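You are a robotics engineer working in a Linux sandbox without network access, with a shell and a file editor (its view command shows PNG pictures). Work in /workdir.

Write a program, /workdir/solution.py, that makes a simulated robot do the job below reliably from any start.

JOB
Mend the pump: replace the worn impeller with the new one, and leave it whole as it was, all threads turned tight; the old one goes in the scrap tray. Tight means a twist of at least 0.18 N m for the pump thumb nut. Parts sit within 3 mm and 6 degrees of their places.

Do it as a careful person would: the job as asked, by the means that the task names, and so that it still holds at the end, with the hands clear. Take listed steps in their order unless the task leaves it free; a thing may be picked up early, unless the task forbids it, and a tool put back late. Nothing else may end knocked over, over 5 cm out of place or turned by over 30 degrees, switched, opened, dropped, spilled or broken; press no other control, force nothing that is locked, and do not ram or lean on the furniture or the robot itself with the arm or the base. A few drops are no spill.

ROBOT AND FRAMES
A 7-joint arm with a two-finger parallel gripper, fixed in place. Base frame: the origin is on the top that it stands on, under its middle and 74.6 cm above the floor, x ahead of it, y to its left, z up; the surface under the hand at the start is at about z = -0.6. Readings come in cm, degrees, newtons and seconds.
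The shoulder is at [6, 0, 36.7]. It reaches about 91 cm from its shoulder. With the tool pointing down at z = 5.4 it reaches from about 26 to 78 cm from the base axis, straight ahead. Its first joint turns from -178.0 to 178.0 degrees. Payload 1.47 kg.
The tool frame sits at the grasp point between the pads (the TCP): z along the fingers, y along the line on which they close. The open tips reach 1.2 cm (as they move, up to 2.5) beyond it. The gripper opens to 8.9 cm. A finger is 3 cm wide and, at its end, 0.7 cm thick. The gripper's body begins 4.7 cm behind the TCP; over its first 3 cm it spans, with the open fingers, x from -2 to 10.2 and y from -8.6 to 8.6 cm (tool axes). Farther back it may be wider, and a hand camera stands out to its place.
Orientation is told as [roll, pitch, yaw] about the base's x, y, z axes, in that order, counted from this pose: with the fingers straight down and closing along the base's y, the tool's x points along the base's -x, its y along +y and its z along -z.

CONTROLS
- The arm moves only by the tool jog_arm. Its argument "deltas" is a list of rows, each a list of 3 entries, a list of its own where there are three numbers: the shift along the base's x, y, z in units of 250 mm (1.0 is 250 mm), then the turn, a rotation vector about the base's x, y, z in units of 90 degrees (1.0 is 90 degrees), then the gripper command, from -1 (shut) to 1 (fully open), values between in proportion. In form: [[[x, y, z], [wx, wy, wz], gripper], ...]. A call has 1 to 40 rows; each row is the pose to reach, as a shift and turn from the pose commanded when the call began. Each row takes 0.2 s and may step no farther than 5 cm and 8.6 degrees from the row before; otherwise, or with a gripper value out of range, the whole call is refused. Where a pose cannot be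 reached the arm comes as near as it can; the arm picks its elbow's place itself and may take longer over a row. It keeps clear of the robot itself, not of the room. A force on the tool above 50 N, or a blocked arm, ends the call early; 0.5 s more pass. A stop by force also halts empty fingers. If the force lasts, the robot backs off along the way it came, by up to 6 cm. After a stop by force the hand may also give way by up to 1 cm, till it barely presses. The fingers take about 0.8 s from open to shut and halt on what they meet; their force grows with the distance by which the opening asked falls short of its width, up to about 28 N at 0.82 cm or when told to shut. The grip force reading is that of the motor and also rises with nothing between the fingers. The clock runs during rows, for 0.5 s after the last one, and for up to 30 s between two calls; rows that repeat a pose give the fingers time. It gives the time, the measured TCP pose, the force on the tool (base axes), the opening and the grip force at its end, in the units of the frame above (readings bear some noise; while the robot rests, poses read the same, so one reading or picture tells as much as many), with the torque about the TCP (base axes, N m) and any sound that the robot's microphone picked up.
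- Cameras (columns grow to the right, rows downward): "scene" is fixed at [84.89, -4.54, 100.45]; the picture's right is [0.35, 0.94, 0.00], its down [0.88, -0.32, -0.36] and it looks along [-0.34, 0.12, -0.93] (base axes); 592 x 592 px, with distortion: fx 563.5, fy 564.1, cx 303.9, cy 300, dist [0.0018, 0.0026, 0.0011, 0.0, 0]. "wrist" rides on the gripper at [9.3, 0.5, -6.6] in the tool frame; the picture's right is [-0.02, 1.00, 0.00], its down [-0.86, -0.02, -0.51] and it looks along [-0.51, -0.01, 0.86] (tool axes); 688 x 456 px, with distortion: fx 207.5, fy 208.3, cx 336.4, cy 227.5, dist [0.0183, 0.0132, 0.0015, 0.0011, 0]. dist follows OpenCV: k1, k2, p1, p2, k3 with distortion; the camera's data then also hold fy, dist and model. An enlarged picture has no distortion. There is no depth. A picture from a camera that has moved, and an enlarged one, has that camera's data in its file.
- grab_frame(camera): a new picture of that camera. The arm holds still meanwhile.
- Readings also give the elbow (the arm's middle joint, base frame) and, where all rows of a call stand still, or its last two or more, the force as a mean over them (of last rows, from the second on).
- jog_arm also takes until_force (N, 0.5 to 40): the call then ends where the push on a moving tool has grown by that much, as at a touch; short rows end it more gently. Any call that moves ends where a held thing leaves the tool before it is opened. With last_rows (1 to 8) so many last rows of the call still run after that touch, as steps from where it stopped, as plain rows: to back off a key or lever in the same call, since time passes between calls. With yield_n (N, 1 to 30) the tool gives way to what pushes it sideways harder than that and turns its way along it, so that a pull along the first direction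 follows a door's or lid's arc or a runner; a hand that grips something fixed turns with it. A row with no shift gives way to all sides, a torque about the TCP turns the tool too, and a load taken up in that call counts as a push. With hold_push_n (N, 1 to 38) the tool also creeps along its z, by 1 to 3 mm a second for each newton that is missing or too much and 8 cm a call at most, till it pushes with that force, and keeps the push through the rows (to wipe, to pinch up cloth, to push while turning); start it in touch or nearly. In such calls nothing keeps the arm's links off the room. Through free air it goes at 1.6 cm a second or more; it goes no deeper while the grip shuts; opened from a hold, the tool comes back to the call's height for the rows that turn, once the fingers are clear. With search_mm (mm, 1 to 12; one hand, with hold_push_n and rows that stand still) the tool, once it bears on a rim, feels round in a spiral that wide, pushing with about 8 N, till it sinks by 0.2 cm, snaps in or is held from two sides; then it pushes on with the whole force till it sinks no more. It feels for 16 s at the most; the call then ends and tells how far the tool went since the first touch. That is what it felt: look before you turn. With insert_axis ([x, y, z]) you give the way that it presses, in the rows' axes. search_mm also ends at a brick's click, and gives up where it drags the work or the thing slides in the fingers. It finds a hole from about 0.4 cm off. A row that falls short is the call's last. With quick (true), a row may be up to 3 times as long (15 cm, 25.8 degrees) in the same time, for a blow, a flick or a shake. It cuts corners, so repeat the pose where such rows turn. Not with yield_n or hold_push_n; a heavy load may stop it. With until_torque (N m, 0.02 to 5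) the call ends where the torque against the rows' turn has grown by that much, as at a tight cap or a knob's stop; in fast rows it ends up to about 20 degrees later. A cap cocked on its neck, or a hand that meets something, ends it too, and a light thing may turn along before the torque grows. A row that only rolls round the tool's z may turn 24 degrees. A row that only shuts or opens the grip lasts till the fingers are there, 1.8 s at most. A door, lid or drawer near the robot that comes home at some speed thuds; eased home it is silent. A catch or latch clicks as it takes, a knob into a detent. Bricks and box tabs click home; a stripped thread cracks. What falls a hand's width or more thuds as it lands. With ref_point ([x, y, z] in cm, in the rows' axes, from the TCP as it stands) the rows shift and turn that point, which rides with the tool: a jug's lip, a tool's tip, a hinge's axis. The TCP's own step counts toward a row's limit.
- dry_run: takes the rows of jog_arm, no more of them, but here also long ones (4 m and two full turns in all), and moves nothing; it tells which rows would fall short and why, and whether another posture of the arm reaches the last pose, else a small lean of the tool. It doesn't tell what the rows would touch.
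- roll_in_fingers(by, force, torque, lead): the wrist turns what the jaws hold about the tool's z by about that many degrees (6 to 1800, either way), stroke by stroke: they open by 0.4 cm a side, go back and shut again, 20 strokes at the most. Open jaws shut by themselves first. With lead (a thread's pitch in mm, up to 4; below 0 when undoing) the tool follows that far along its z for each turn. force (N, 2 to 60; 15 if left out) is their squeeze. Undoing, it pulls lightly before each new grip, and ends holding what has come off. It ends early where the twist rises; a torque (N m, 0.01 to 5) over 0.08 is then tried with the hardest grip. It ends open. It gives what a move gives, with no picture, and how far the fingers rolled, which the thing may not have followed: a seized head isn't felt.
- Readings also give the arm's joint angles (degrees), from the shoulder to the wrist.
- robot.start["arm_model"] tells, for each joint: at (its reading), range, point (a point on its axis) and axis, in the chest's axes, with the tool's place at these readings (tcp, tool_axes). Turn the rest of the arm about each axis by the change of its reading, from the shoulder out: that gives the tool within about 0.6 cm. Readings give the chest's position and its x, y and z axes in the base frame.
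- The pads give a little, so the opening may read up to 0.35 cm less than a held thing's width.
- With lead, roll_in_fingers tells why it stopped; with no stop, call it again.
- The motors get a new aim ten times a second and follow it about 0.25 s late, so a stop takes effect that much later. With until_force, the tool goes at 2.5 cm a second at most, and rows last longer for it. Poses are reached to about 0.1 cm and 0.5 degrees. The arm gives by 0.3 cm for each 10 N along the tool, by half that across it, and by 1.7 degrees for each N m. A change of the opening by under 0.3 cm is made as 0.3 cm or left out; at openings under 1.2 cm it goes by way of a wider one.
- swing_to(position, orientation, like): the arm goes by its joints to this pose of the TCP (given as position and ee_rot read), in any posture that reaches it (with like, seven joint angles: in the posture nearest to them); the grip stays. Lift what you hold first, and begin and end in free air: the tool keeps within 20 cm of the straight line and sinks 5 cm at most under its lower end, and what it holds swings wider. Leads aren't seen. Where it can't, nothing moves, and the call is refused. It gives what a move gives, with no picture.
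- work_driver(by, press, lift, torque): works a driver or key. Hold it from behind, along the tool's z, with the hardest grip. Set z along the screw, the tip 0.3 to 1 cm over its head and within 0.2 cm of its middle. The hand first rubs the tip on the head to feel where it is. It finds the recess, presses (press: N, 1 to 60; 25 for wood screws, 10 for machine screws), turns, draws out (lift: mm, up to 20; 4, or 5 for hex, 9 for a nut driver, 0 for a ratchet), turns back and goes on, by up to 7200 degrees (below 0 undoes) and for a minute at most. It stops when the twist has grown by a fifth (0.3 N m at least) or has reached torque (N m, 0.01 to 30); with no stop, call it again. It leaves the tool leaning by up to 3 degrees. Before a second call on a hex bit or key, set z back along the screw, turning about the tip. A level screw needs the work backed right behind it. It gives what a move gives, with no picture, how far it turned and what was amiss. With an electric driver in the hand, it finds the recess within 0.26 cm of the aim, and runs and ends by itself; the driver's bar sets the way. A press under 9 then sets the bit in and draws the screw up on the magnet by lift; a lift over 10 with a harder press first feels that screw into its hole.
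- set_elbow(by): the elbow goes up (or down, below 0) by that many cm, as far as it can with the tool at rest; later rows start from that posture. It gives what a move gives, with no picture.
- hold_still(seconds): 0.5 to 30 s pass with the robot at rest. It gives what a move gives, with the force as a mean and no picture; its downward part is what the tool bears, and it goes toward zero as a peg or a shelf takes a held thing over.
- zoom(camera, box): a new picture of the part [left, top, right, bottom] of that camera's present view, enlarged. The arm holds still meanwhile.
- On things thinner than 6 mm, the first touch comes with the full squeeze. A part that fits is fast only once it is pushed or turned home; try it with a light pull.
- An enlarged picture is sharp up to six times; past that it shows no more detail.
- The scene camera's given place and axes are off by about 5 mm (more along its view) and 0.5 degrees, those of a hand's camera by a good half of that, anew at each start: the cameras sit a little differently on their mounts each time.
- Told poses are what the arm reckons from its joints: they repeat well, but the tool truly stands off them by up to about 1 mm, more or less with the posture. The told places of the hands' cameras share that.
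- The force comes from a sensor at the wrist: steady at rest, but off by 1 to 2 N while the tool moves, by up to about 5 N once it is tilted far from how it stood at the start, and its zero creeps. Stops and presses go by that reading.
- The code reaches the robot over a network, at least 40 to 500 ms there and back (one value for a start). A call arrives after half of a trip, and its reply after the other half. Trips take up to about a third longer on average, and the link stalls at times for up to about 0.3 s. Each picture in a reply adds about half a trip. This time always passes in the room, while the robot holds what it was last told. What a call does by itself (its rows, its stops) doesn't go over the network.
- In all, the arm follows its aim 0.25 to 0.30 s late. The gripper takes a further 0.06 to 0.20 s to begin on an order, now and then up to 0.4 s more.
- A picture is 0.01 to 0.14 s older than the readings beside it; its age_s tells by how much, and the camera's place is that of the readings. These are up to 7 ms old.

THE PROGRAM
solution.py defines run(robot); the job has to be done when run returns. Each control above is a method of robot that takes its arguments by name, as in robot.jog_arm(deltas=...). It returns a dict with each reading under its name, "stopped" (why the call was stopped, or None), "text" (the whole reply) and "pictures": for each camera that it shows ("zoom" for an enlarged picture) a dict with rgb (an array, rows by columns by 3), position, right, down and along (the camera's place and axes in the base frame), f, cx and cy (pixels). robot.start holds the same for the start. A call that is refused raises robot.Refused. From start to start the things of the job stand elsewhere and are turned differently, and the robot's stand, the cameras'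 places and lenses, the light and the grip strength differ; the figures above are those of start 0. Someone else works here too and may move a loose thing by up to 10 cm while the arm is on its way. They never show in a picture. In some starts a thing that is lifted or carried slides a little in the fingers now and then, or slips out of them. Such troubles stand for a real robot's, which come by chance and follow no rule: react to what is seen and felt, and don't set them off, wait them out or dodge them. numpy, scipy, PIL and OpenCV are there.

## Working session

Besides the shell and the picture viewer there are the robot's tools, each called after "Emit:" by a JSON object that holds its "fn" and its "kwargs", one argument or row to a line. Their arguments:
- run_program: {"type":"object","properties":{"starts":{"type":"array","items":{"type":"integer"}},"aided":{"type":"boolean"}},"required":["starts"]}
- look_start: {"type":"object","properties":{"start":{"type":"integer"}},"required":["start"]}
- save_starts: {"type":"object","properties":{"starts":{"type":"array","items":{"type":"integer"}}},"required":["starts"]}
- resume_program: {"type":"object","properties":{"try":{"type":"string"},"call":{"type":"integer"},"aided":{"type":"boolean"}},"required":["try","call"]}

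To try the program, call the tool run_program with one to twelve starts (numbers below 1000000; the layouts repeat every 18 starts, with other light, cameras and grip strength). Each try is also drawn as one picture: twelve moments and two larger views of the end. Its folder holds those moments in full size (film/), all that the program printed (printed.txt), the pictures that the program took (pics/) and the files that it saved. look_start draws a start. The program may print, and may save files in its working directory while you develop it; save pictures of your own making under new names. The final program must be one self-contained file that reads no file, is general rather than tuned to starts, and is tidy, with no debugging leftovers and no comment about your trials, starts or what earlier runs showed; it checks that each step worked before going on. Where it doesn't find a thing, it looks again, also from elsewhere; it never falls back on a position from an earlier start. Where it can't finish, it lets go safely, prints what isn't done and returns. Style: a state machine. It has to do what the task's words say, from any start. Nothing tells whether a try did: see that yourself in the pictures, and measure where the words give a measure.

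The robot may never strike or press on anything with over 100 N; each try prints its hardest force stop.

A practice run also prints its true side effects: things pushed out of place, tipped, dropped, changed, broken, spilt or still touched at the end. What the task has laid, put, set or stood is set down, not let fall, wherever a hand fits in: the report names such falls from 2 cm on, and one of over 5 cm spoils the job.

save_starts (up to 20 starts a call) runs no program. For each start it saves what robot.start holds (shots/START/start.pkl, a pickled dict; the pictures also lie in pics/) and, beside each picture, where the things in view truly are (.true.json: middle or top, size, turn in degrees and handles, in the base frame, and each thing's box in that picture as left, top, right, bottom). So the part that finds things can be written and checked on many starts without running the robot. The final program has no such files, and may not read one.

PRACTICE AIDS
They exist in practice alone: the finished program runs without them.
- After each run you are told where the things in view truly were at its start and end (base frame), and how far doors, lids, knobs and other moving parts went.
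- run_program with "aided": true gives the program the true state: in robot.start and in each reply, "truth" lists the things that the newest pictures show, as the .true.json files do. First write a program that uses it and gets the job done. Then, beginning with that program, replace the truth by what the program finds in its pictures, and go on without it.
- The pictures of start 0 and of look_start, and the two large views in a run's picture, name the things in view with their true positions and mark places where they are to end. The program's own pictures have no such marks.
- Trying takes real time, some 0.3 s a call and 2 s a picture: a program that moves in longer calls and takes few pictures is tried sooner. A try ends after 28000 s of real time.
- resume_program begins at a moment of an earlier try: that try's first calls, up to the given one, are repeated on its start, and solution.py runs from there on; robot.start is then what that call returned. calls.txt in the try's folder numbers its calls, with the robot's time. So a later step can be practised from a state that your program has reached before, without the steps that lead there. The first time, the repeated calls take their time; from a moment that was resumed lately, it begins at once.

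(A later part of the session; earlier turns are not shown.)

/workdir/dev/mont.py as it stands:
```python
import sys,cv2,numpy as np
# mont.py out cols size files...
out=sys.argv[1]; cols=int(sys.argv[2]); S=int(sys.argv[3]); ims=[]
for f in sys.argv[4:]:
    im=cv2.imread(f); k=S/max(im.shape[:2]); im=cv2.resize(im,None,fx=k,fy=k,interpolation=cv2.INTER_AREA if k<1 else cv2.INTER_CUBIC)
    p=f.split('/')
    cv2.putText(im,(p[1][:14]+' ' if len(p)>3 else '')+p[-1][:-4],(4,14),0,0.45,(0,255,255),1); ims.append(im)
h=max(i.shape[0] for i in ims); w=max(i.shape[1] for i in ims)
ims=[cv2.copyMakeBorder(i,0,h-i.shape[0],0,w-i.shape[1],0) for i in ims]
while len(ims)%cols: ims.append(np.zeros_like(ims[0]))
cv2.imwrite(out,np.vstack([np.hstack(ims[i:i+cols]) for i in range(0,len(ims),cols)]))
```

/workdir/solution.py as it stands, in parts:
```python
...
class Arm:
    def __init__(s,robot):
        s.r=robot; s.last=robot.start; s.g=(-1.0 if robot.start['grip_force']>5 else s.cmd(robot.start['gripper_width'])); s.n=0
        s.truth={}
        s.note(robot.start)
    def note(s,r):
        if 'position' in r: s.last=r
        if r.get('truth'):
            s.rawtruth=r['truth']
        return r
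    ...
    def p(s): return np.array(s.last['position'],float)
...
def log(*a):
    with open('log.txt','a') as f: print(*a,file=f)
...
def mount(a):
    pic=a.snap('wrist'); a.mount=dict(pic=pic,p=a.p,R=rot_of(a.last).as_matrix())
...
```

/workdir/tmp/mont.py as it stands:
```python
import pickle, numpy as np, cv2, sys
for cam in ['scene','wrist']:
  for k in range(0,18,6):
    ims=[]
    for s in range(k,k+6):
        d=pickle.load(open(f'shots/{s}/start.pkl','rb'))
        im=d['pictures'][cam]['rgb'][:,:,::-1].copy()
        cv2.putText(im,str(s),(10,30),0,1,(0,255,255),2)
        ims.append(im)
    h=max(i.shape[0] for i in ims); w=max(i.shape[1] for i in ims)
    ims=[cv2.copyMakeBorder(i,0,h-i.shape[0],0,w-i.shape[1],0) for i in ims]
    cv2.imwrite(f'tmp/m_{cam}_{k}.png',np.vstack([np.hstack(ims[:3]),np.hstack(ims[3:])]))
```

```bash
cd /workdir; ls -l --time-style=full-iso runs | grep 009 | cut -c30-; for s in 0 3 10 15; do sed 's/the force on the tool changed.*/F/' runs/009_start$s/log.txt | tail -5 | cut -c1-150; done
```

```text
 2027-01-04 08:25:32.898094094 +0000 009_start0
 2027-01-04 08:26:00.454095256 +0000 009_start1
 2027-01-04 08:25:57.202095119 +0000 009_start10
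 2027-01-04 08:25:16.622093408 +0000 009_start15
 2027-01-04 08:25:51.630094884 +0000 009_start3
 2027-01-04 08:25:20.142093556 +0000 009_start4
 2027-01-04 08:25:24.034093720 +0000 009_start6
 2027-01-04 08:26:04.246095416 +0000 009_start9
[3.8, -12.3, 10.5, 134.3, 2.8, 57.9, -2.7]
touch 35.5 p [44.29, 10.32, 17.1] r [0.0, 0.0, 150.1] F [-0.1, -0.1, 0.3] T [0.0, -0.03, 0.0] w 0.0 22.2 ['stopped in row 14: F
press 36.8 p [44.3, 10.32, 17.09] r [0.1, 0.0, 150.2] F [-0.94, -0.28, 2.68] T [0.02, 0.01, 0.0] w 0.0 22.3 []
press 38.1 p [44.33, 10.33, 17.09] r [0.0, 0.0, 150.2] F [-1.53, -0.36, 4.97] T [0.01, 0.02, 0.01] w 0.0 21.9 []
[{'name': 'pump cover', 'centre': [44.4, 10.4, 11.7], 'size': [15.8, 8.9, 6.1], 'yaw': -68.0, 'tilt': 0, 'foot_top_z': [8.6, 14.8]}]
[-0.3, 21.7, 39.6, 98.7, -15.2, 65.2, 9.9]
touch 35.8 p [52.18, 30.75, 16.47] r [-0.1, 0.1, 168.6] F [0.1, -0.2, 0.6] T [0.04, 0.01, 0.0] w 0.0 21.6 ['stopped in row 18: F
press 37.1 p [52.18, 30.75, 16.46] r [-0.1, 0.1, 168.6] F [-0.4, -0.66, 2.5] T [0.03, 0.05, 0.0] w 0.0 22.5 []
press 38.3 p [52.18, 30.75, 16.46] r [-0.1, 0.1, 168.6] F [-1.42, -1.43, 4.69] T [0.01, 0.06, -0.01] w 0.0 21.8 []
[{'name': 'pump cover', 'centre': [52.1, 30.7, 11.1], 'size': [15.2, 8.6, 5.9], 'yaw': 130.0, 'tilt': 0, 'foot_top_z': [8.1, 14.0]}]
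[-86.2, -11.9, 32.3, 132.2, 7.3, 58.0, -5.9]
touch 35.3 p [30.7, -32.42, 16.43] r [0.1, -0.2, 82.6] F [0.3, 0.3, 0.9] T [-0.05, 0.04, 0.0] w 0.0 21.4 ['stopped in row 17: F
press 36.8 p [30.71, -32.44, 16.42] r [0.1, -0.1, 82.5] F [-0.3, 0.84, 2.9] T [-0.04, 0.04, -0.01] w 0.0 21.7 []
press 38.1 p [30.73, -32.46, 16.42] r [0.1, -0.1, 82.5] F [-0.98, 1.79, 5.47] T [-0.02, 0.04, 0.0] w 0.0 22.7 []
[{'name': 'pump cover', 'centre': [30.8, -32.5, 11.1], 'size': [15.1, 8.6, 5.9], 'yaw': -64.0, 'tilt': 0, 'foot_top_z': [8.1, 14.0]}]
[-1.2, 21.0, 41.3, 100.1, -15.1, 64.8, 10.3]
touch 31.8 p [51.21, 31.07, 17.98] r [-0.1, 0.1, 169.4] F [-0.3, 0.2, 0.8] T [-0.05, 0.01, 0.01] w 0.0 21.5 ['stopped in row 11: F
press 33.0 p [51.22, 31.07, 17.97] r [-0.1, 0.1, 169.4] F [-0.82, -0.29, 2.56] T [-0.06, 0.0, 0.02] w 0.0 22.2 []
press 34.2 p [51.22, 31.07, 17.97] r [-0.1, 0.1, 169.4] F [-1.7, -0.97, 4.68] T [-0.1, 0.04, 0.0] w 0.0 22.1 []
[{'name': 'pump cover', 'centre': [51.2, 31.0, 12.4], 'size': [16.2, 9.2, 6.3], 'yaw': 15.0, 'tilt': 0, 'foot_top_z': [9.2, 15.5]}]
```

```bash
cd /workdir
python3 dev/mont.py tmp/a.png 4 440 $(for s in 0 3 6 9; do ls runs/009_start$s/pics/*zoom.png; done)
```

```text
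(no output)
```

View /workdir/tmp/a.png

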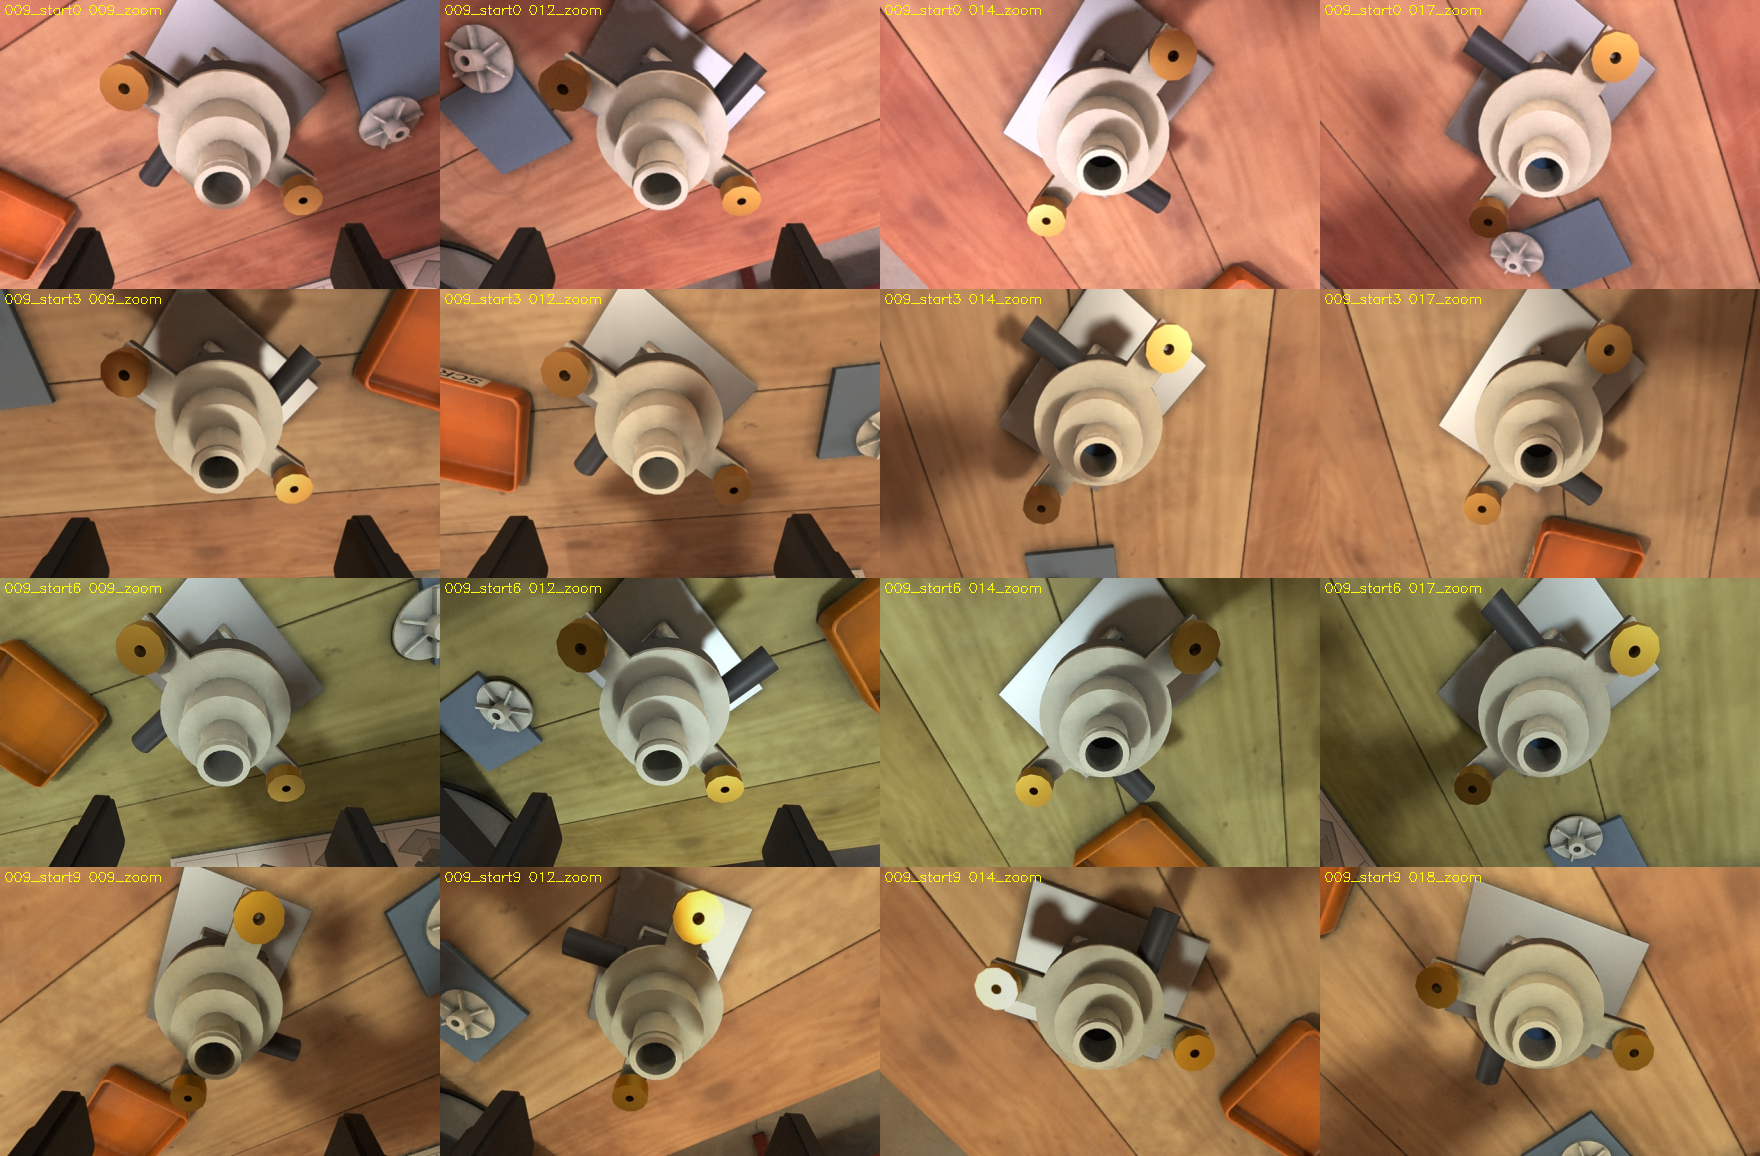

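```bash
cd /workdir; mkdir -p src; cat > src/10_vision.py <<'E'

# ---------------------------------------------------------------- geometry

UP = np.array([0.0, 0.0, 1.0])


def wrap(angle, period=360.0):
    return (angle + period / 2) % period - period / 2


def turn(vector):
    """Rotation matrix of a rotation vector in degrees."""
    return Rotation.from_rotvec(vector, degrees=True).as_matrix()


def heading(angle):
    return np.array([np.cos(np.radians(angle)), np.sin(np.radians(angle)), 0.0])


def at_height(point, z):
    return np.array([point[0], point[1], z], float)


def apart(a, b):
    """Distance as seen from above."""
    return np.linalg.norm(np.asarray(a)[..., :2] - np.asarray(b)[..., :2], axis=-1)


def unit(vectors):
    return vectors / np.maximum(np.linalg.norm(vectors, axis=-1, keepdims=True), 1e-9)


class Pose:
    """Place, turn and size of a thing; score is the share of its edges that were seen."""

    def __init__(self, at, rot=np.eye(3), size=1.0, score=0.0):
        self.at, self.rot, self.size, self.score = np.array(at, float), rot, size, score

    def world(self, points):
        return self.at + self.size * np.asarray(points, float) @ self.rot.T

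    def local(self, points):
        return (points - self.at) @ self.rot / self.size

    def carry(self, inner):
        """The pose of something that is given in this pose's frame."""
        return Pose(self.world(inner.at), self.rot @ inner.rot, self.size * inner.size)

    def relative(self, outer):
        return Pose(self.local(outer.at), self.rot.T @ outer.rot, outer.size / self.size)

    def shifted(self, shift):
        return Pose(self.at + shift, self.rot, self.size)

    @property
    def yaw(self):
        return np.degrees(np.arctan2(self.rot[1, 0], self.rot[0, 0]))

    @property
    def tilt(self):
        return np.degrees(np.arccos(np.clip(self.rot[2, 2], -1, 1)))


# ---------------------------------------------------------------- shapes

class Drum:
    """An upright cylinder or tube. Its edges: t(op), b(ottom), s(ide), h(ole)."""

    def __init__(self, radius, low, high, bore=0.0, x=0.0, edges="tbsh"):
        self.radius, self.low, self.high, self.bore = radius, low, high, bore
        self.x, self.edges = x, edges

    def covers(self, x, y):
        squared = (x - self.x) ** 2 + y ** 2
        return (squared < self.radius ** 2) & (squared >= self.bore ** 2)

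    def outlines(self):
        for radius, sign in ((self.radius, 1), (self.bore, -1)):
            if radius and (sign > 0 or "h" in self.edges):
                angles = np.linspace(0, 360, int(14 + 12 * radius), endpoint=False)
                out = np.array([heading(a) for a in angles])
                yield radius * out + [self.x, 0, 0], sign * out

    def sides(self, eye):
        distance = np.hypot(eye[0] - self.x, eye[1])
        if "s" in self.edges and distance > 1.5 * self.radius:
            facing = np.degrees(np.arctan2(eye[1], eye[0] - self.x))
            heights = np.arange(self.low + 0.15, self.high - 0.05, 0.3)[:, None]
            for sign in (1, -1):
                out = heading(facing + sign * np.degrees(np.arccos(self.radius / distance)))
                yield self.radius * out + [self.x, 0, 0] + heights * UP, out + 0 * heights


class Slab:
    """A level plate, or with a wall thickness a frame."""

    def __init__(self, half_x, half_y, low, high, wall=None, edges="tb"):
        self.half, self.low, self.high = np.array([half_x, half_y]), low, high
        self.wall, self.edges = wall, edges

    def covers(self, x, y):
        depth = np.minimum(self.half[0] - abs(x), self.half[1] - abs(y))
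        return (depth > 0) & (depth < (self.wall or np.inf))

    def outlines(self):
        for inset, sign in ((0, 1), (self.wall, -1))[:2 if self.wall else 1]:
            half = self.half - inset
            for side in range(4):
                out, along = heading(90 * side), heading(90 * side + 90)
                length = half[1 - side % 2] - 0.3
                steps = np.linspace(-length, length, int(2 + 3 * length))[:, None]
                yield half[side % 2] * out + steps * along, sign * out + 0 * steps

    def sides(self, eye):
        return ()


class Shape:
    """A union of drums and slabs that knows which of its edges an eye can see."""

    RAY_STEPS = np.concatenate([np.geomspace(0.05, 1, 10), np.arange(1.25, 12, 0.3)])

    def __init__(self, *solids):
        self.solids = solids
        self.height = max(solid.high for solid in solids)
        rims = []
        for solid in solids:
            for name, z, inward in (("t", solid.high, -UP), ("b", solid.low, UP)):
                for points, out in solid.outlines() if name in solid.edges else ():
                    points = points + z * UP
                    bare = ~self.contains(points + 0.02 * (out + inward))
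                    rims.append((points[bare], out[bare], np.cross(UP, out[bare])))
        self.rims = rims

    def contains(self, points):
        x, y, z = np.moveaxis(points, -1, 0)
        return np.any([s.covers(x, y) & (z > s.low) & (z < s.high) for s in self.solids], axis=0)

    def edges(self, pose, view):
        """Points and tangents, in the base frame, of the edges that the view shows."""
        eye = pose.local(view.origin)
        sides = [(p, out, UP + 0 * p) for s in self.solids for p, out in s.sides(eye)]
        points, out, tangents = (np.concatenate(part) for part in zip(*self.rims, *sides))
        rays = (points + 0.02 * out)[:, None] + unit(eye - points)[:, None] * self.RAY_STEPS[:, None]
        seen = ~(self.contains(rays) | view.in_fingers(pose.world(rays))).any(axis=1)
        return pose.world(points[seen]), tangents[seen] @ pose.rot.T


#SHAPES

# ---------------------------------------------------------------- vision

class View:
    """A picture with its camera. mount corrects the camera: a shift and a turn in its own axes."""

    def __init__(self, picture, mount=np.zeros(6), tool=None, opening=0.0):
        self.focal = np.array([picture["f"], picture.get("fy", picture["f"])], float)
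        self.centre = np.array([picture["cx"], picture["cy"]], float) - PIXEL_MIDDLE
        rgb = np.ascontiguousarray(picture["rgb"])
        if picture.get("dist") is not None:
            matrix = np.diag([*self.focal, 1.0])
            matrix[:2, 2] = self.centre
            rgb = cv2.undistort(rgb, matrix, np.array(picture["dist"], float))
        self.rgb = rgb.astype(np.float32)
        self.tone = cv2.GaussianBlur(np.log(self.rgb + 25), (0, 0), 0.8)
        self.extent = np.array(rgb.shape[1::-1])
        self.told = (np.array(picture["position"], float),
                     np.array([picture[k] for k in ("right", "down", "along")], float))
        self.tool, self.opening = tool, opening
        self.correct(mount)

    def correct(self, mount):
        origin, axes = self.told
        self.mount = mount
        self.origin, self.axes = origin + mount[:3] @ axes, turn(mount[3:]) @ axes

    def project(self, points):
        seen = (points - self.origin) @ self.axes.T
        return self.centre + self.focal * seen[..., :2] / np.maximum(seen[..., 2:], 0.5)

    def pixels_per_cm(self, point):
        return self.focal[0] / max((point - self.origin) @ self.axes[2], 3.0)

    def shows(self, pixels, margin=3):
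        return ((pixels > margin) & (pixels < self.extent - 1 - margin)).all(axis=-1)

    def in_fingers(self, points):
        if self.tool is None:
            return np.zeros(points.shape[:-1], bool)
        x, y, z = np.moveaxis(self.tool.local(points), -1, 0)
        back, out = tip_length(self.opening) + 0.1 - z, abs(y) - self.opening / 2
        return (back > 0) & (abs(x) < 1.7) & (out > -0.06) & (out < 0.9 + 0.45 * back)

    def colour(self, points):
        pixels = self.project(points)
        return np.median(sample(self.rgb, pixels[None])[0], axis=0) + 4


def sample(image, pixels):
    pixels = pixels.astype(np.float32)
    return cv2.remap(image, pixels[..., 0], pixels[..., 1], cv2.INTER_LINEAR,
                     borderMode=cv2.BORDER_REPLICATE)


def level_grid(middle, reach, step):
    ticks = step * np.arange(-int(reach / step), int(reach / step) + 1)
    x, y = np.meshgrid(ticks, ticks)
    return middle + np.dstack([x, y, 0 * x])


def edge_field(view, grid, step):
    """Edge directions (doubled angle) of the picture as laid on a level grid, whatever their contrast."""
    pixels = view.project(grid)
    blur = 0.4 * step * view.pixels_per_cm(grid[len(grid) // 2, len(grid) // 2])
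    plan = cv2.GaussianBlur(sample(cv2.GaussianBlur(view.tone, (0, 0), blur), pixels), (0, 0), 0.6)
    slope = (cv2.Scharr(plan, -1, 1, 0) + 1j * cv2.Scharr(plan, -1, 0, 1)) / 32
    power = (abs(slope) ** 2).mean(axis=2)
    floor = 0.5 * cv2.GaussianBlur(power, (0, 0), 2.5) + 0.012 ** 2
    return ((slope ** 2).mean(axis=2) / (power + floor) * view.shows(pixels)).astype(np.complex64)


def search(view, shape, guesses, reach, step, count=1):
    """Slides each guessed pose sideways by up to reach and gives the best separate matches."""
    middle = guesses[0].world(UP * shape.height / 2)
    above = view.origin[2] - middle[2]
    cells = int(reach / step)
    tiles = int(np.ceil(reach / max(0.14 * above, 2.0)))
    half = int(np.ceil((cells + 0.5) / tiles - 0.5))
    grid = level_grid(middle, reach + 2 * np.abs(shape.rims[0][0]).max() + shape.height + 3, step)
    field, span = edge_field(view, grid, step), len(grid)

    def on_plan(points):
        rays = points - view.origin
        flat = view.origin[:2] + rays[:, :2] * above / np.maximum(-rays[:, 2:], 1.0)
        return (flat - middle[:2]) / step + span // 2

    found = []
    offsets = (np.arange(tiles) - (tiles - 1) / 2) * (2 * half + 1) * step
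    for guess, dx, dy in itertools.product(guesses, offsets, offsets):
        pose = guess.shifted([dx, dy, 0])
        points, tangents = shape.edges(pose, view)
        spots = on_plan(points)
        along = unit(on_plan(points + 0.05 * tangents) - spots)
        total = np.zeros((2 * half + 1,) * 2, np.complex64)
        for (u, v), weight in zip(np.rint(spots).astype(int), -(along @ [1, -1j]) ** 2):
            if half <= min(u, v) and max(u, v) < span - half:
                total += field[v - half:v + half + 1, u - half:u + half + 1] * np.complex64(weight)
        scores = total.real / max(len(points), 20)
        for _ in range(min(count, 2)):
            v, u = np.unravel_index(scores.argmax(), scores.shape)
            found.append(pose.shifted([(u - half) * step, (v - half) * step, 0]))
            found[-1].score = float(scores[v, u])
            cv2.circle(scores, (int(u), int(v)), int(1.5 / step), -1.0, -1)
    best = []
    for pose in sorted(found, key=lambda p: -p.score):
        if len(best) < count and all(apart(pose.at, other.at) > 1.5 for other in best):
            best.append(pose)
    return best


def match_edges(view, shape, pose, window):
    """Pairs the shape's edge points with edges of the picture that lie within window (cm)."""
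    points, tangents = shape.edges(pose, view)
    inside = view.shows(view.project(points), 6)
    points, tangents = points[inside], tangents[inside]
    if not len(points):
        return None
    pixels = view.project(points)
    along = unit(view.project(points + 0.05 * tangents) - pixels)
    across = along[:, ::-1] * [1, -1]
    density = view.pixels_per_cm(points.mean(axis=0))
    width = max(window * density, 1.8)
    offsets = np.arange(-np.ceil(width) - 2, np.ceil(width) + 2.1, 0.5)
    line = pixels[:, None] + across[:, None] * offsets[:, None]
    spread = np.clip(0.035 * density, 0.5, 2.5)
    behind, here, ahead = (sample(view.tone, line + k * spread * along[:, None]) for k in (-1, 0, 1))
    profile = (behind + here + ahead) / 3
    slope = np.sqrt(((profile[:, 4:] - profile[:, :-4]) ** 2).mean(axis=2)) / 2
    skew = np.sqrt(((ahead - behind)[:, 3:-3] ** 2).mean(axis=2)) / (2 * spread)
    left, mid, right, offsets = slope[:, :-2], slope[:, 1:-1], slope[:, 2:], offsets[3:-3]
    peak = (mid >= left) & (mid > right) & (mid > 0.014) & (skew < 0.5 * mid + 0.004)
    merit = peak * np.sqrt(np.minimum(mid, 0.1)) * np.exp(-(offsets / width) ** 2)
    pick = np.arange(len(points)), merit.argmax(axis=1)
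    bend = np.minimum(left[pick] - 2 * mid[pick] + right[pick], -1e-6)
    shift = offsets[pick[1]] + 0.25 * (left[pick] - right[pick]) / bend
    good = merit[pick] > 0
    return SimpleNamespace(
        view=view, points=pose.local(points[good]), across=across[good], tried=len(points),
        pixels=(pixels + shift[:, None] * across)[good], noise=max(0.5, 0.014 * density),
        weight=np.sqrt(np.minimum(mid[pick][good] / 0.05, 1)))


def misfit(match, pose):
    error = match.view.project(pose.world(match.points)) - match.pixels
    return (error * match.across).sum(axis=1) / match.noise


def slack(xy=0.0, z=0.0, tilt=0.0, yaw=0.0, size=0.0, mount=(0.0, 0.0)):
    """How far each unknown of a fit is expected to be off; zero holds it fixed."""
    return np.array([xy, xy, z, tilt, tilt, yaw, size] + [mount[0]] * 3 + [mount[1]] * 3)


def solve(matches, shape, guess, freedom, start=None):
    """Least squares on matched edges. Gives the pose and the values of the unknowns."""
    free = freedom > 0
    pivot = UP * shape.height / 2

    def apply(values):
        change = np.zeros(len(freedom))
        change[free] = values * freedom[free]
        for match in matches if free[7] else ():
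            match.view.correct(change[7:])
        rot, size = turn(change[3:6]) @ guess.rot, guess.size * (1 + change[6])
        return Pose(guess.world(pivot) + change[:3] - size * rot @ pivot, rot, size)

    def residuals(values):
        pose = apply(values)
        errors = np.concatenate([misfit(match, pose) for match in matches])
        softened = np.sign(errors) * 2 * np.sqrt(np.log1p(errors ** 2 / 4))
        return np.concatenate([softened * np.concatenate([m.weight for m in matches]), values])

    values = least_squares(residuals, np.zeros(free.sum()) if start is None else start,
                           method="lm", max_nfev=300, xtol=1e-4, ftol=1e-5).x
    return apply(values), values


def refine(views, shape, guess, freedom, windows=(0.2, 0.1, 0.05)):
    """Fits the shape to the edges of the pictures, in ever narrower windows."""
    pose, values = guess, None
    for window in windows:
        matches = [m for m in (match_edges(view, shape, pose, window) for view in views) if m]
        if sum(len(m.points) for m in matches) < 8:
            return guess.shifted(0)
        pose, values = solve(matches, shape, guess, freedom, values)
    hits = sum((m.weight * (abs(misfit(m, pose)) < 2)).sum() for m in matches)
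    pose.score = hits / max(sum(m.tried for m in matches), 16 * len(views))
    return pose
E
cat > src/05_shapes.py <<'E'
STUD_X, RIM_Z, EAR_Z = 6.72, 9.1, 9.6


def body_solids():
    return [Slab(7.0, 5.75, 0.0, 0.4, edges="t"), Slab(3.2, 3.2, 0.4, 6.2, edges=""),
            Drum(4.4, 6.2, 7.1, edges=""), Drum(4.4, 7.1, 8.6, 3.4, edges="th"),
            Drum(4.4, 8.6, RIM_Z, 3.95, edges="th")]


def cover_solids(z):
    return [Slab(7.75, 1.06, z, z + 0.5), Drum(4.4, z, z + 0.5, edges="tb"),
            Drum(2.8, z + 0.5, z + 3.4), Drum(1.25, z + 3.4, z + 6.03, 0.96, edges="tsh")]


def nut_solid(x=0.0, z=0.0):
    return Drum(1.31, z, z + 1.73, 0.31, x)


PUMP_SHUT = Shape(*body_solids(), *cover_solids(RIM_Z), nut_solid(STUD_X, EAR_Z), nut_solid(-STUD_X, EAR_Z))
E
cat > src/00_head.py <<'E'
"""Replaces the worn impeller of the drain pump. Lengths are in cm, angles in degrees."""
import itertools
from types import SimpleNamespace

import cv2
import numpy as np
from scipy.optimize import least_squares
from scipy.spatial.transform import Rotation
PIXEL_MIDDLE = 0.5
E
cat > dev/build.py <<'E'
import glob,sys
def source():
    s=''
    for f in sorted(glob.glob('/workdir/src/*.py')):
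        if '05_' not in f: s+=open(f).read()
    return s.replace('#SHAPES\n',open('/workdir/src/05_shapes.py').read()+'\n')
if __name__=='__main__':
    s=source()
    for f in sys.argv[1:]: s+='\n\n'+open(f).read()
    open('/workdir/solution.py','w').write(s)
E
cat > dev/lab.py <<'E'
import sys,pickle,glob,json,time
sys.path.insert(0,'/workdir/dev')
import build
exec(build.source(),globals())
if 'tip_length' not in globals():
    def tip_length(w): return 1.2+np.sqrt(5.5**2-(w/2-0.9)**2)-4.204
np.set_printoptions(precision=3,suppress=True,linewidth=170)
def toolpose(r): return Pose(r['position'],Rotation.from_euler('xyz',r['ee_rot'],degrees=True).as_matrix()@np.diag([-1.,1,-1]))
def load_orbit(f,mount=np.zeros(6)):
    out,truth=pickle.load(open(f,'rb'))
    return [View(p,mount,toolpose(r),r['gripper_width']) for p,r in out],truth
def thing(truth,name): return [t for t in truth if t['name']==name][0]
def draw(view,items,crop=None,size=None):
    im=np.ascontiguousarray(view.rgb[:,:,::-1].astype('u1')); k=1; o=np.zeros(2)
    px=[view.project(sh.edges(p,view)[0]) for sh,p in items]
    if crop and len(px[0]):
        c=(px[0].min(0)+px[0].max(0))/2; h=max((px[0].max(0)-px[0].min(0)).max()/2*crop,10); k=size/(2*h); o=c-h
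        im=cv2.warpAffine(im,np.array([[k,0,-k*o[0]],[0,k,-k*o[1]]]),(size,size),flags=cv2.INTER_CUBIC)
    for q,col in zip(px,[(0,255,0),(0,0,255),(255,255,0),(255,0,255)]*9):
        for u,v in (q-o)*k: cv2.circle(im,(int(round(u)),int(round(v))),1,col,-1)
    return im
def sheet(ims,cols,out='/workdir/tmp/a.png'):
    h=max(i.shape[0] for i in ims); w=max(i.shape[1] for i in ims)
    ims=[cv2.copyMakeBorder(i,0,h-i.shape[0],0,w-i.shape[1],0) for i in ims]
    while len(ims)%cols: ims.append(np.zeros_like(ims[0]))
    cv2.imwrite(out,np.vstack([np.hstack(ims[i:i+cols]) for i in range(0,len(ims),cols)]))
def dims(cases,shape,window=0.1):
    """per rim: least-squares (outward, up) correction over cases=[(views,pose)]"""
    for pts,out,_ in shape.rims:
        if not len(pts): continue
        A=[];b=[]
        for views,pose in cases:
            for v in views:
                key=(id(v),id(shape),window,tuple(pose.at))
                if key not in _c: _c[key]=match_edges(v,shape,pose,window)
                m=_c[key]
                if not m: continue
                d=np.linalg.norm(m.points[:,None]-pts,axis=2); sel=d.min(1)<1e-4
                if not sel.any(): continue
                P=m.points[sel]; o=out[d.argmin(1)[sel]]
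                f=lambda Q:((v.project(pose.world(Q))-m.pixels[sel])*m.across[sel]).sum(1)/m.noise
                e=f(P); A.append(np.c_[(f(P+.01*o)-e)/.01,(f(P+.01*UP)-e)/.01]); b.append(e)
        if not A: continue
        A=np.vstack(A); b=np.concatenate(b)
        best=min((least_squares(lambda x:np.r_[A@x+b,x*2],x0,loss='cauchy') for x0 in ([0,0],[window/2,0],[-window/2,0],[0,window],[0,-window])),key=lambda r:r.cost)
        e=A@best.x+b
        print('rim p0',pts[0],'n',out[0][:2],'N',len(b),'d_out,d_z',best.x,'inl %.2f'%(abs(e)<1.5).mean())
_c={}
E
cat > tmp/t1.py <<'E'
exec(open('/workdir/dev/lab.py').read())
ims=[]
for s in (3,6):
    views,truth=load_orbit(f'runs/009_start{s}/closed.pkl')
    c=thing(truth,'pump cover'); size=c['size'][0]/15.5
    g=Pose([*c['centre'][:2],thing(truth,'drain pump')['foot_top_z'][0]],turn(UP*c['yaw']),size)
    for v in views[:3:2]:
        t=time.time(); p=search(v,PUMP_SHUT,[g],1.5,0.08)[0]; t1=time.time()
        q=refine([v],PUMP_SHUT,p,slack(.3,.5,0,2)); print(s,p.at-g.at,p.score,q.at-g.at,q.score,t1-t,time.time()-t1)
        ims.append(draw(v,[(PUMP_SHUT,q)],1.0,700))
sheet(ims,2)
E
python3 tmp/t1.py
```

```text
3 [ 0.   -0.32  0.  ] 0.3838692307472229 [ 0.001 -0.426  0.526] 0.5732085 0.18512296676635742 0.029870986938476562
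3 [-0.4  -0.08  0.  ] 0.468470960855484 [-0.433 -0.07   0.551] 0.62393326 0.13297462463378906 0.02788400650024414
6 [-0.24  0.32  0.  ] 0.4474022090435028 [-0.162  0.326 -0.402] 0.624095 0.1143953800201416 0.028030872344970703
6 [0.24 0.24 0.  ] 0.5129562616348267 [ 0.324  0.196 -0.341] 0.57753164 0.11304140090942383 0.02439737319946289
```

View /workdir/tmp/a.png

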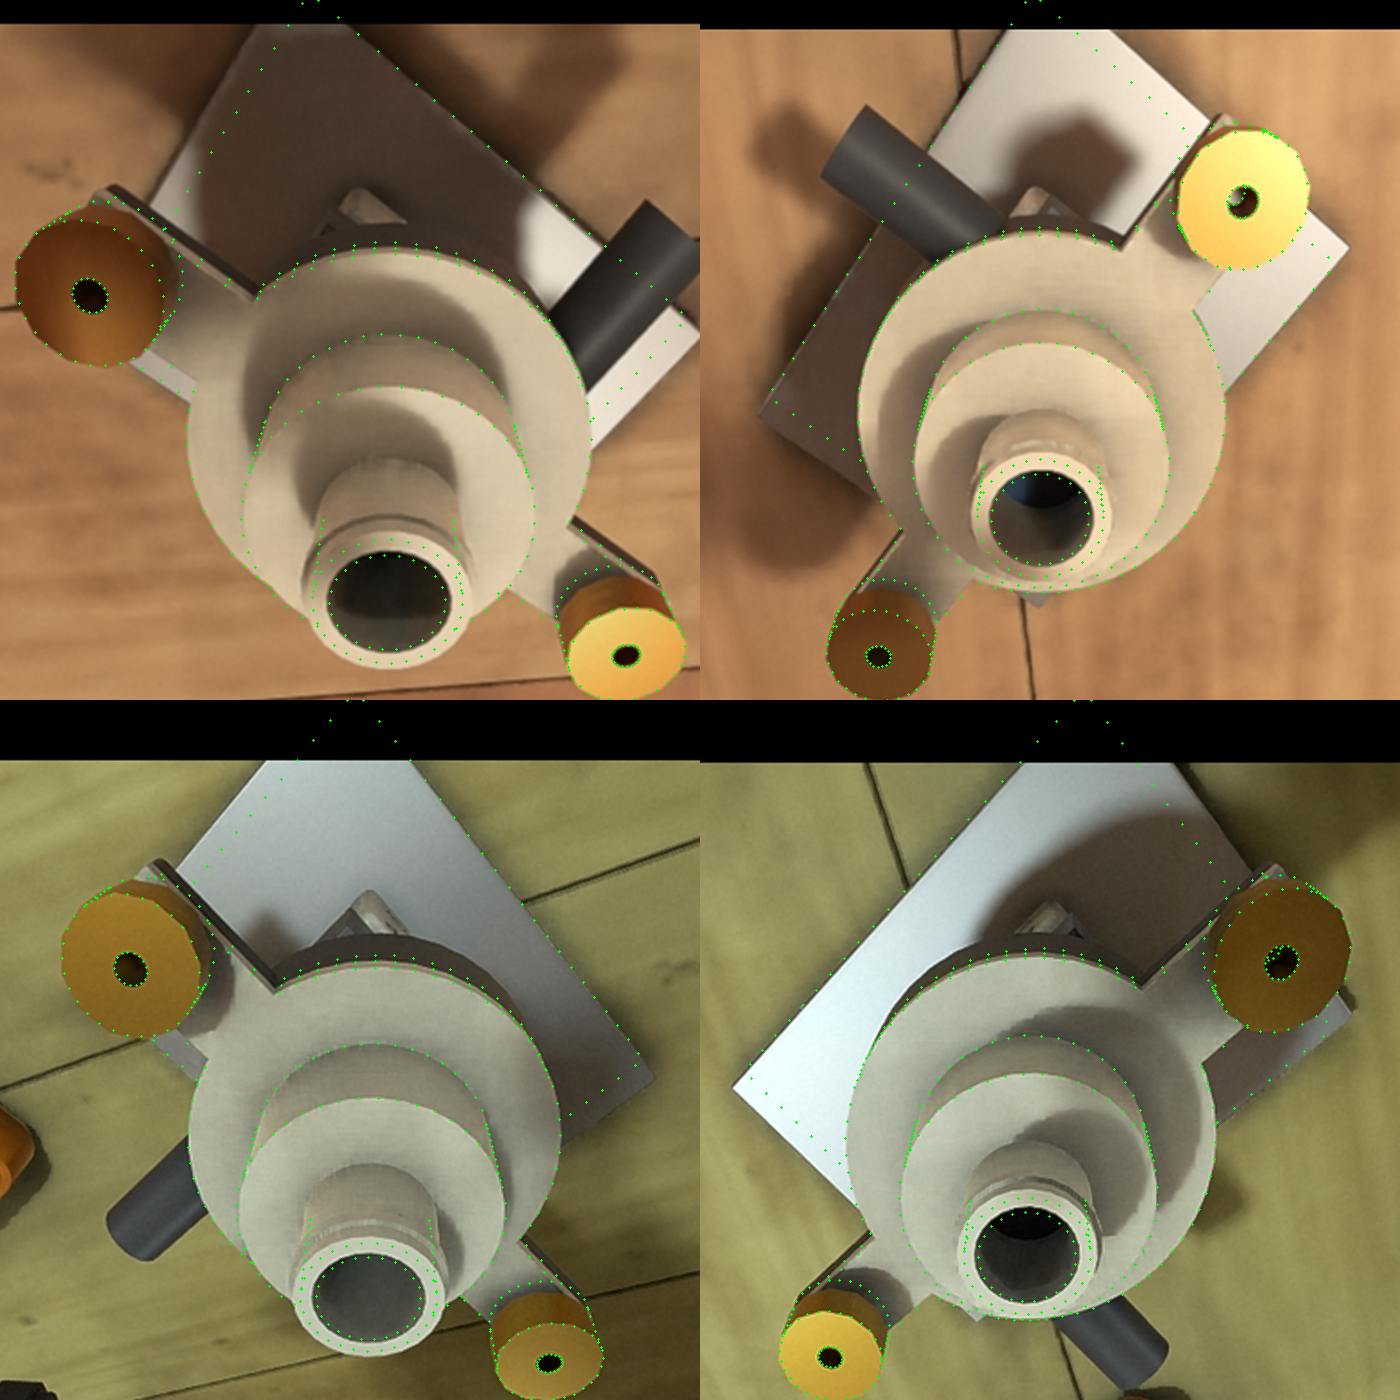

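```bash
cd /workdir; cat >> src/10_vision.py <<'E'


def calibrate(views, guess):
    """Finds the shut pump's pose and size together with the error of the hand camera's mount."""
    matches = []
    for view in views:
        rough = search(view, PUMP_SHUT, [guess.shifted(UP * z) for z in (-1.6, -0.8, 0, 0.8, 1.6)], 2.5, 0.1)
        pose = refine([view], PUMP_SHUT, rough[0], slack(xy=0.5, z=1, tilt=0.5, yaw=3), (0.3, 0.2, 0.1, 0.05))
        if pose.score > 0.4:
            matches.append(match_edges(view, PUMP_SHUT, pose, 0.05))
    if len(matches) < len(views) - 1:
        return guess.shifted(0), views[0].mount
    freedom = slack(xy=2, z=2, yaw=3, size=0.05, mount=(0.3, 0.4))
    for match in matches:
        match.noise *= 5
    pose, _ = solve(matches, PUMP_SHUT, guess, freedom)
    pose = refine([match.view for match in matches], PUMP_SHUT, pose, freedom, (0.1, 0.05, 0.04))
    return pose, matches[0].view.mount
E
sed -i 's/Slab(7.0, 5.75/Slab(7.75, 5.75/; s/Drum(1.25, z + 3.4, z + 6.03, 0.96, edges="tsh")/Drum(1.37, z + 3.4, z + 6.03, 1.01, edges="th")/' src/05_shapes.py
cat > tmp/t2.py <<'E'
exec(open('/workdir/dev/lab.py').read())
cases=[]
for s in (0,3,4,6,9,10,15):
    views,truth=load_orbit(f'runs/009_start{s}/closed.pkl')
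    c=thing(truth,'pump cover'); size=c['size'][0]/15.5
    g=Pose([*c['centre'][:2],thing(truth,'drain pump')['foot_top_z'][0]],turn(UP*c['yaw']),1)
    t=time.time(); p,m=calibrate(views,g)
    print(s,p.at-g.at,'yaw %.2f size %.3f/%.3f score %.2f'%(p.yaw-g.yaw,p.size,size,p.score),m,'%.1fs'%(time.time()-t))
    cases.append((views,p))
dims(cases,PUMP_SHUT,0.12)
E
python3 tmp/t2.py
```

```text
0 [-0.039  0.012 -0.358] yaw 0.32 size 1.008/1.019 score 0.70 [-0.013 -0.178  0.551 -0.055  0.367 -0.159] 0.8s
3 [-0.011 -0.042  0.833] yaw 0.09 size 0.968/0.981 score 0.72 [ 0.094  0.429  0.335 -0.114  0.071 -0.507] 0.7s
4 [-0.029  0.018 -0.539] yaw 0.13 size 1.026/1.032 score 0.75 [ 0.063 -0.342  0.196 -0.293  0.146 -0.375] 0.8s
6 [-0.004  0.009  0.616] yaw 0.82 size 1.011/1.019 score 0.70 [-0.366  0.341 -0.699 -0.109 -0.353  0.8  ] 0.8s
9 [0.047 0.022 1.243] yaw 0.40 size 0.967/0.968 score 0.67 [-0.022  0.292 -0.698 -0.159 -0.355  0.487] 0.8s
10 [ 0.005  0.013 -0.267] yaw -0.71 size 0.967/0.974 score 0.77 [-0.096 -0.586  0.487 -0.116  0.489 -0.226] 0.7s
15 [ 0.056 -0.023 -0.697] yaw -0.15 size 1.035/1.045 score 0.71 [-0.167 -0.486  0.29   0.197 -0.258  0.026] 0.8s
rim p0 [ 7.75 -5.45  0.4 ] n [1. 0.] N 241 d_out,d_z [-0.089  0.166] inl 0.85
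rim p0 [7.45 5.75 0.4 ] n [0. 1.] N 325 d_out,d_z [0.013 0.145] inl 0.81
rim p0 [-7.75  5.45  0.4 ] n [-1.  0.] N 237 d_out,d_z [-0.059  0.136] inl 0.65
rim p0 [-7.45 -5.75  0.4 ] n [-0. -1.] N 392 d_out,d_z [-0.016  0.145] inl 0.96
rim p0 [4.4 0.  8.6] n [1. 0.] N 553 d_out,d_z [0.009 0.488] inl 0.90
rim p0 [4.4 0.  9.1] n [1. 0.] N 1154 d_out,d_z [0.017 0.019] inl 0.92
rim p0 [7.45 1.06 9.6 ] n [0. 1.] N 106 d_out,d_z [-0.018 -0.052] inl 0.66
rim p0 [-7.45 -1.06  9.6 ] n [-0. -1.] N 95 d_out,d_z [-0.002 -0.103] inl 0.65
rim p0 [ 7.75 -0.76  9.1 ] n [1. 0.] N 4 d_out,d_z [ 0.052 -0.071] inl 1.00
rim p0 [7.45 1.06 9.1 ] n [0. 1.] N 104 d_out,d_z [0.002 0.005] inl 0.92
rim p0 [-7.75  0.76  9.1 ] n [-1.  0.] N 4 d_out,d_z [ 0.043 -0.309] inl 1.00
rim p0 [-7.45 -1.06  9.1 ] n [-0. -1.] N 104 d_out,d_z [-0.003 -0.025] inl 0.90
rim p0 [4.222 1.24  9.6  ] n [0.959 0.282] N 1360 d_out,d_z [ 0.033 -0.119] inl 0.77
rim p0 [4.222 1.24  9.1  ] n [0.959 0.282] N 1154 d_out,d_z [0.017 0.019] inl 0.92
rim p0 [ 2.8  0.  12.5] n [1. 0.] N 1111 d_out,d_z [-0.021 -0.066] inl 0.87
rim p0 [2.8 0.  9.6] n [1. 0.] N 555 d_out,d_z [-0.012  0.   ] inl 0.89
rim p0 [ 1.37  0.   15.13] n [1. 0.] N 804 d_out,d_z [ 0.019 -0.006] inl 0.90
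rim p0 [ 1.01  0.   15.13] n [-1. -0.] N 728 d_out,d_z [-0.019 -0.002] inl 0.98
rim p0 [ 8.03  0.   11.33] n [1. 0.] N 787 d_out,d_z [0.008 0.017] inl 0.70
rim p0 [ 7.03  0.   11.33] n [-1. -0.] N 470 d_out,d_z [0.014 0.036] inl 0.72
rim p0 [8.03 0.   9.6 ] n [1. 0.] N 344 d_out,d_z [-0.033  0.001] inl 0.41
rim p0 [7.03 0.   9.6 ] n [-1. -0.] N 24 d_out,d_z [0.102 0.555] inl 0.71
rim p0 [-5.41  0.   11.33] n [1. 0.] N 770 d_out,d_z [0.005 0.032] inl 0.67
rim p0 [-6.41  0.   11.33] n [-1. -0.] N 471 d_out,d_z [0.011 0.047] inl 0.73
rim p0 [-5.41  0.    9.6 ] n [1. 0.] N 360 d_out,d_z [-0.039 -0.002] inl 0.37
rim p0 [-6.41  0.    9.6 ] n [-1. -0.] N 30 d_out,d_z [0.152 0.799] inl 0.90
```

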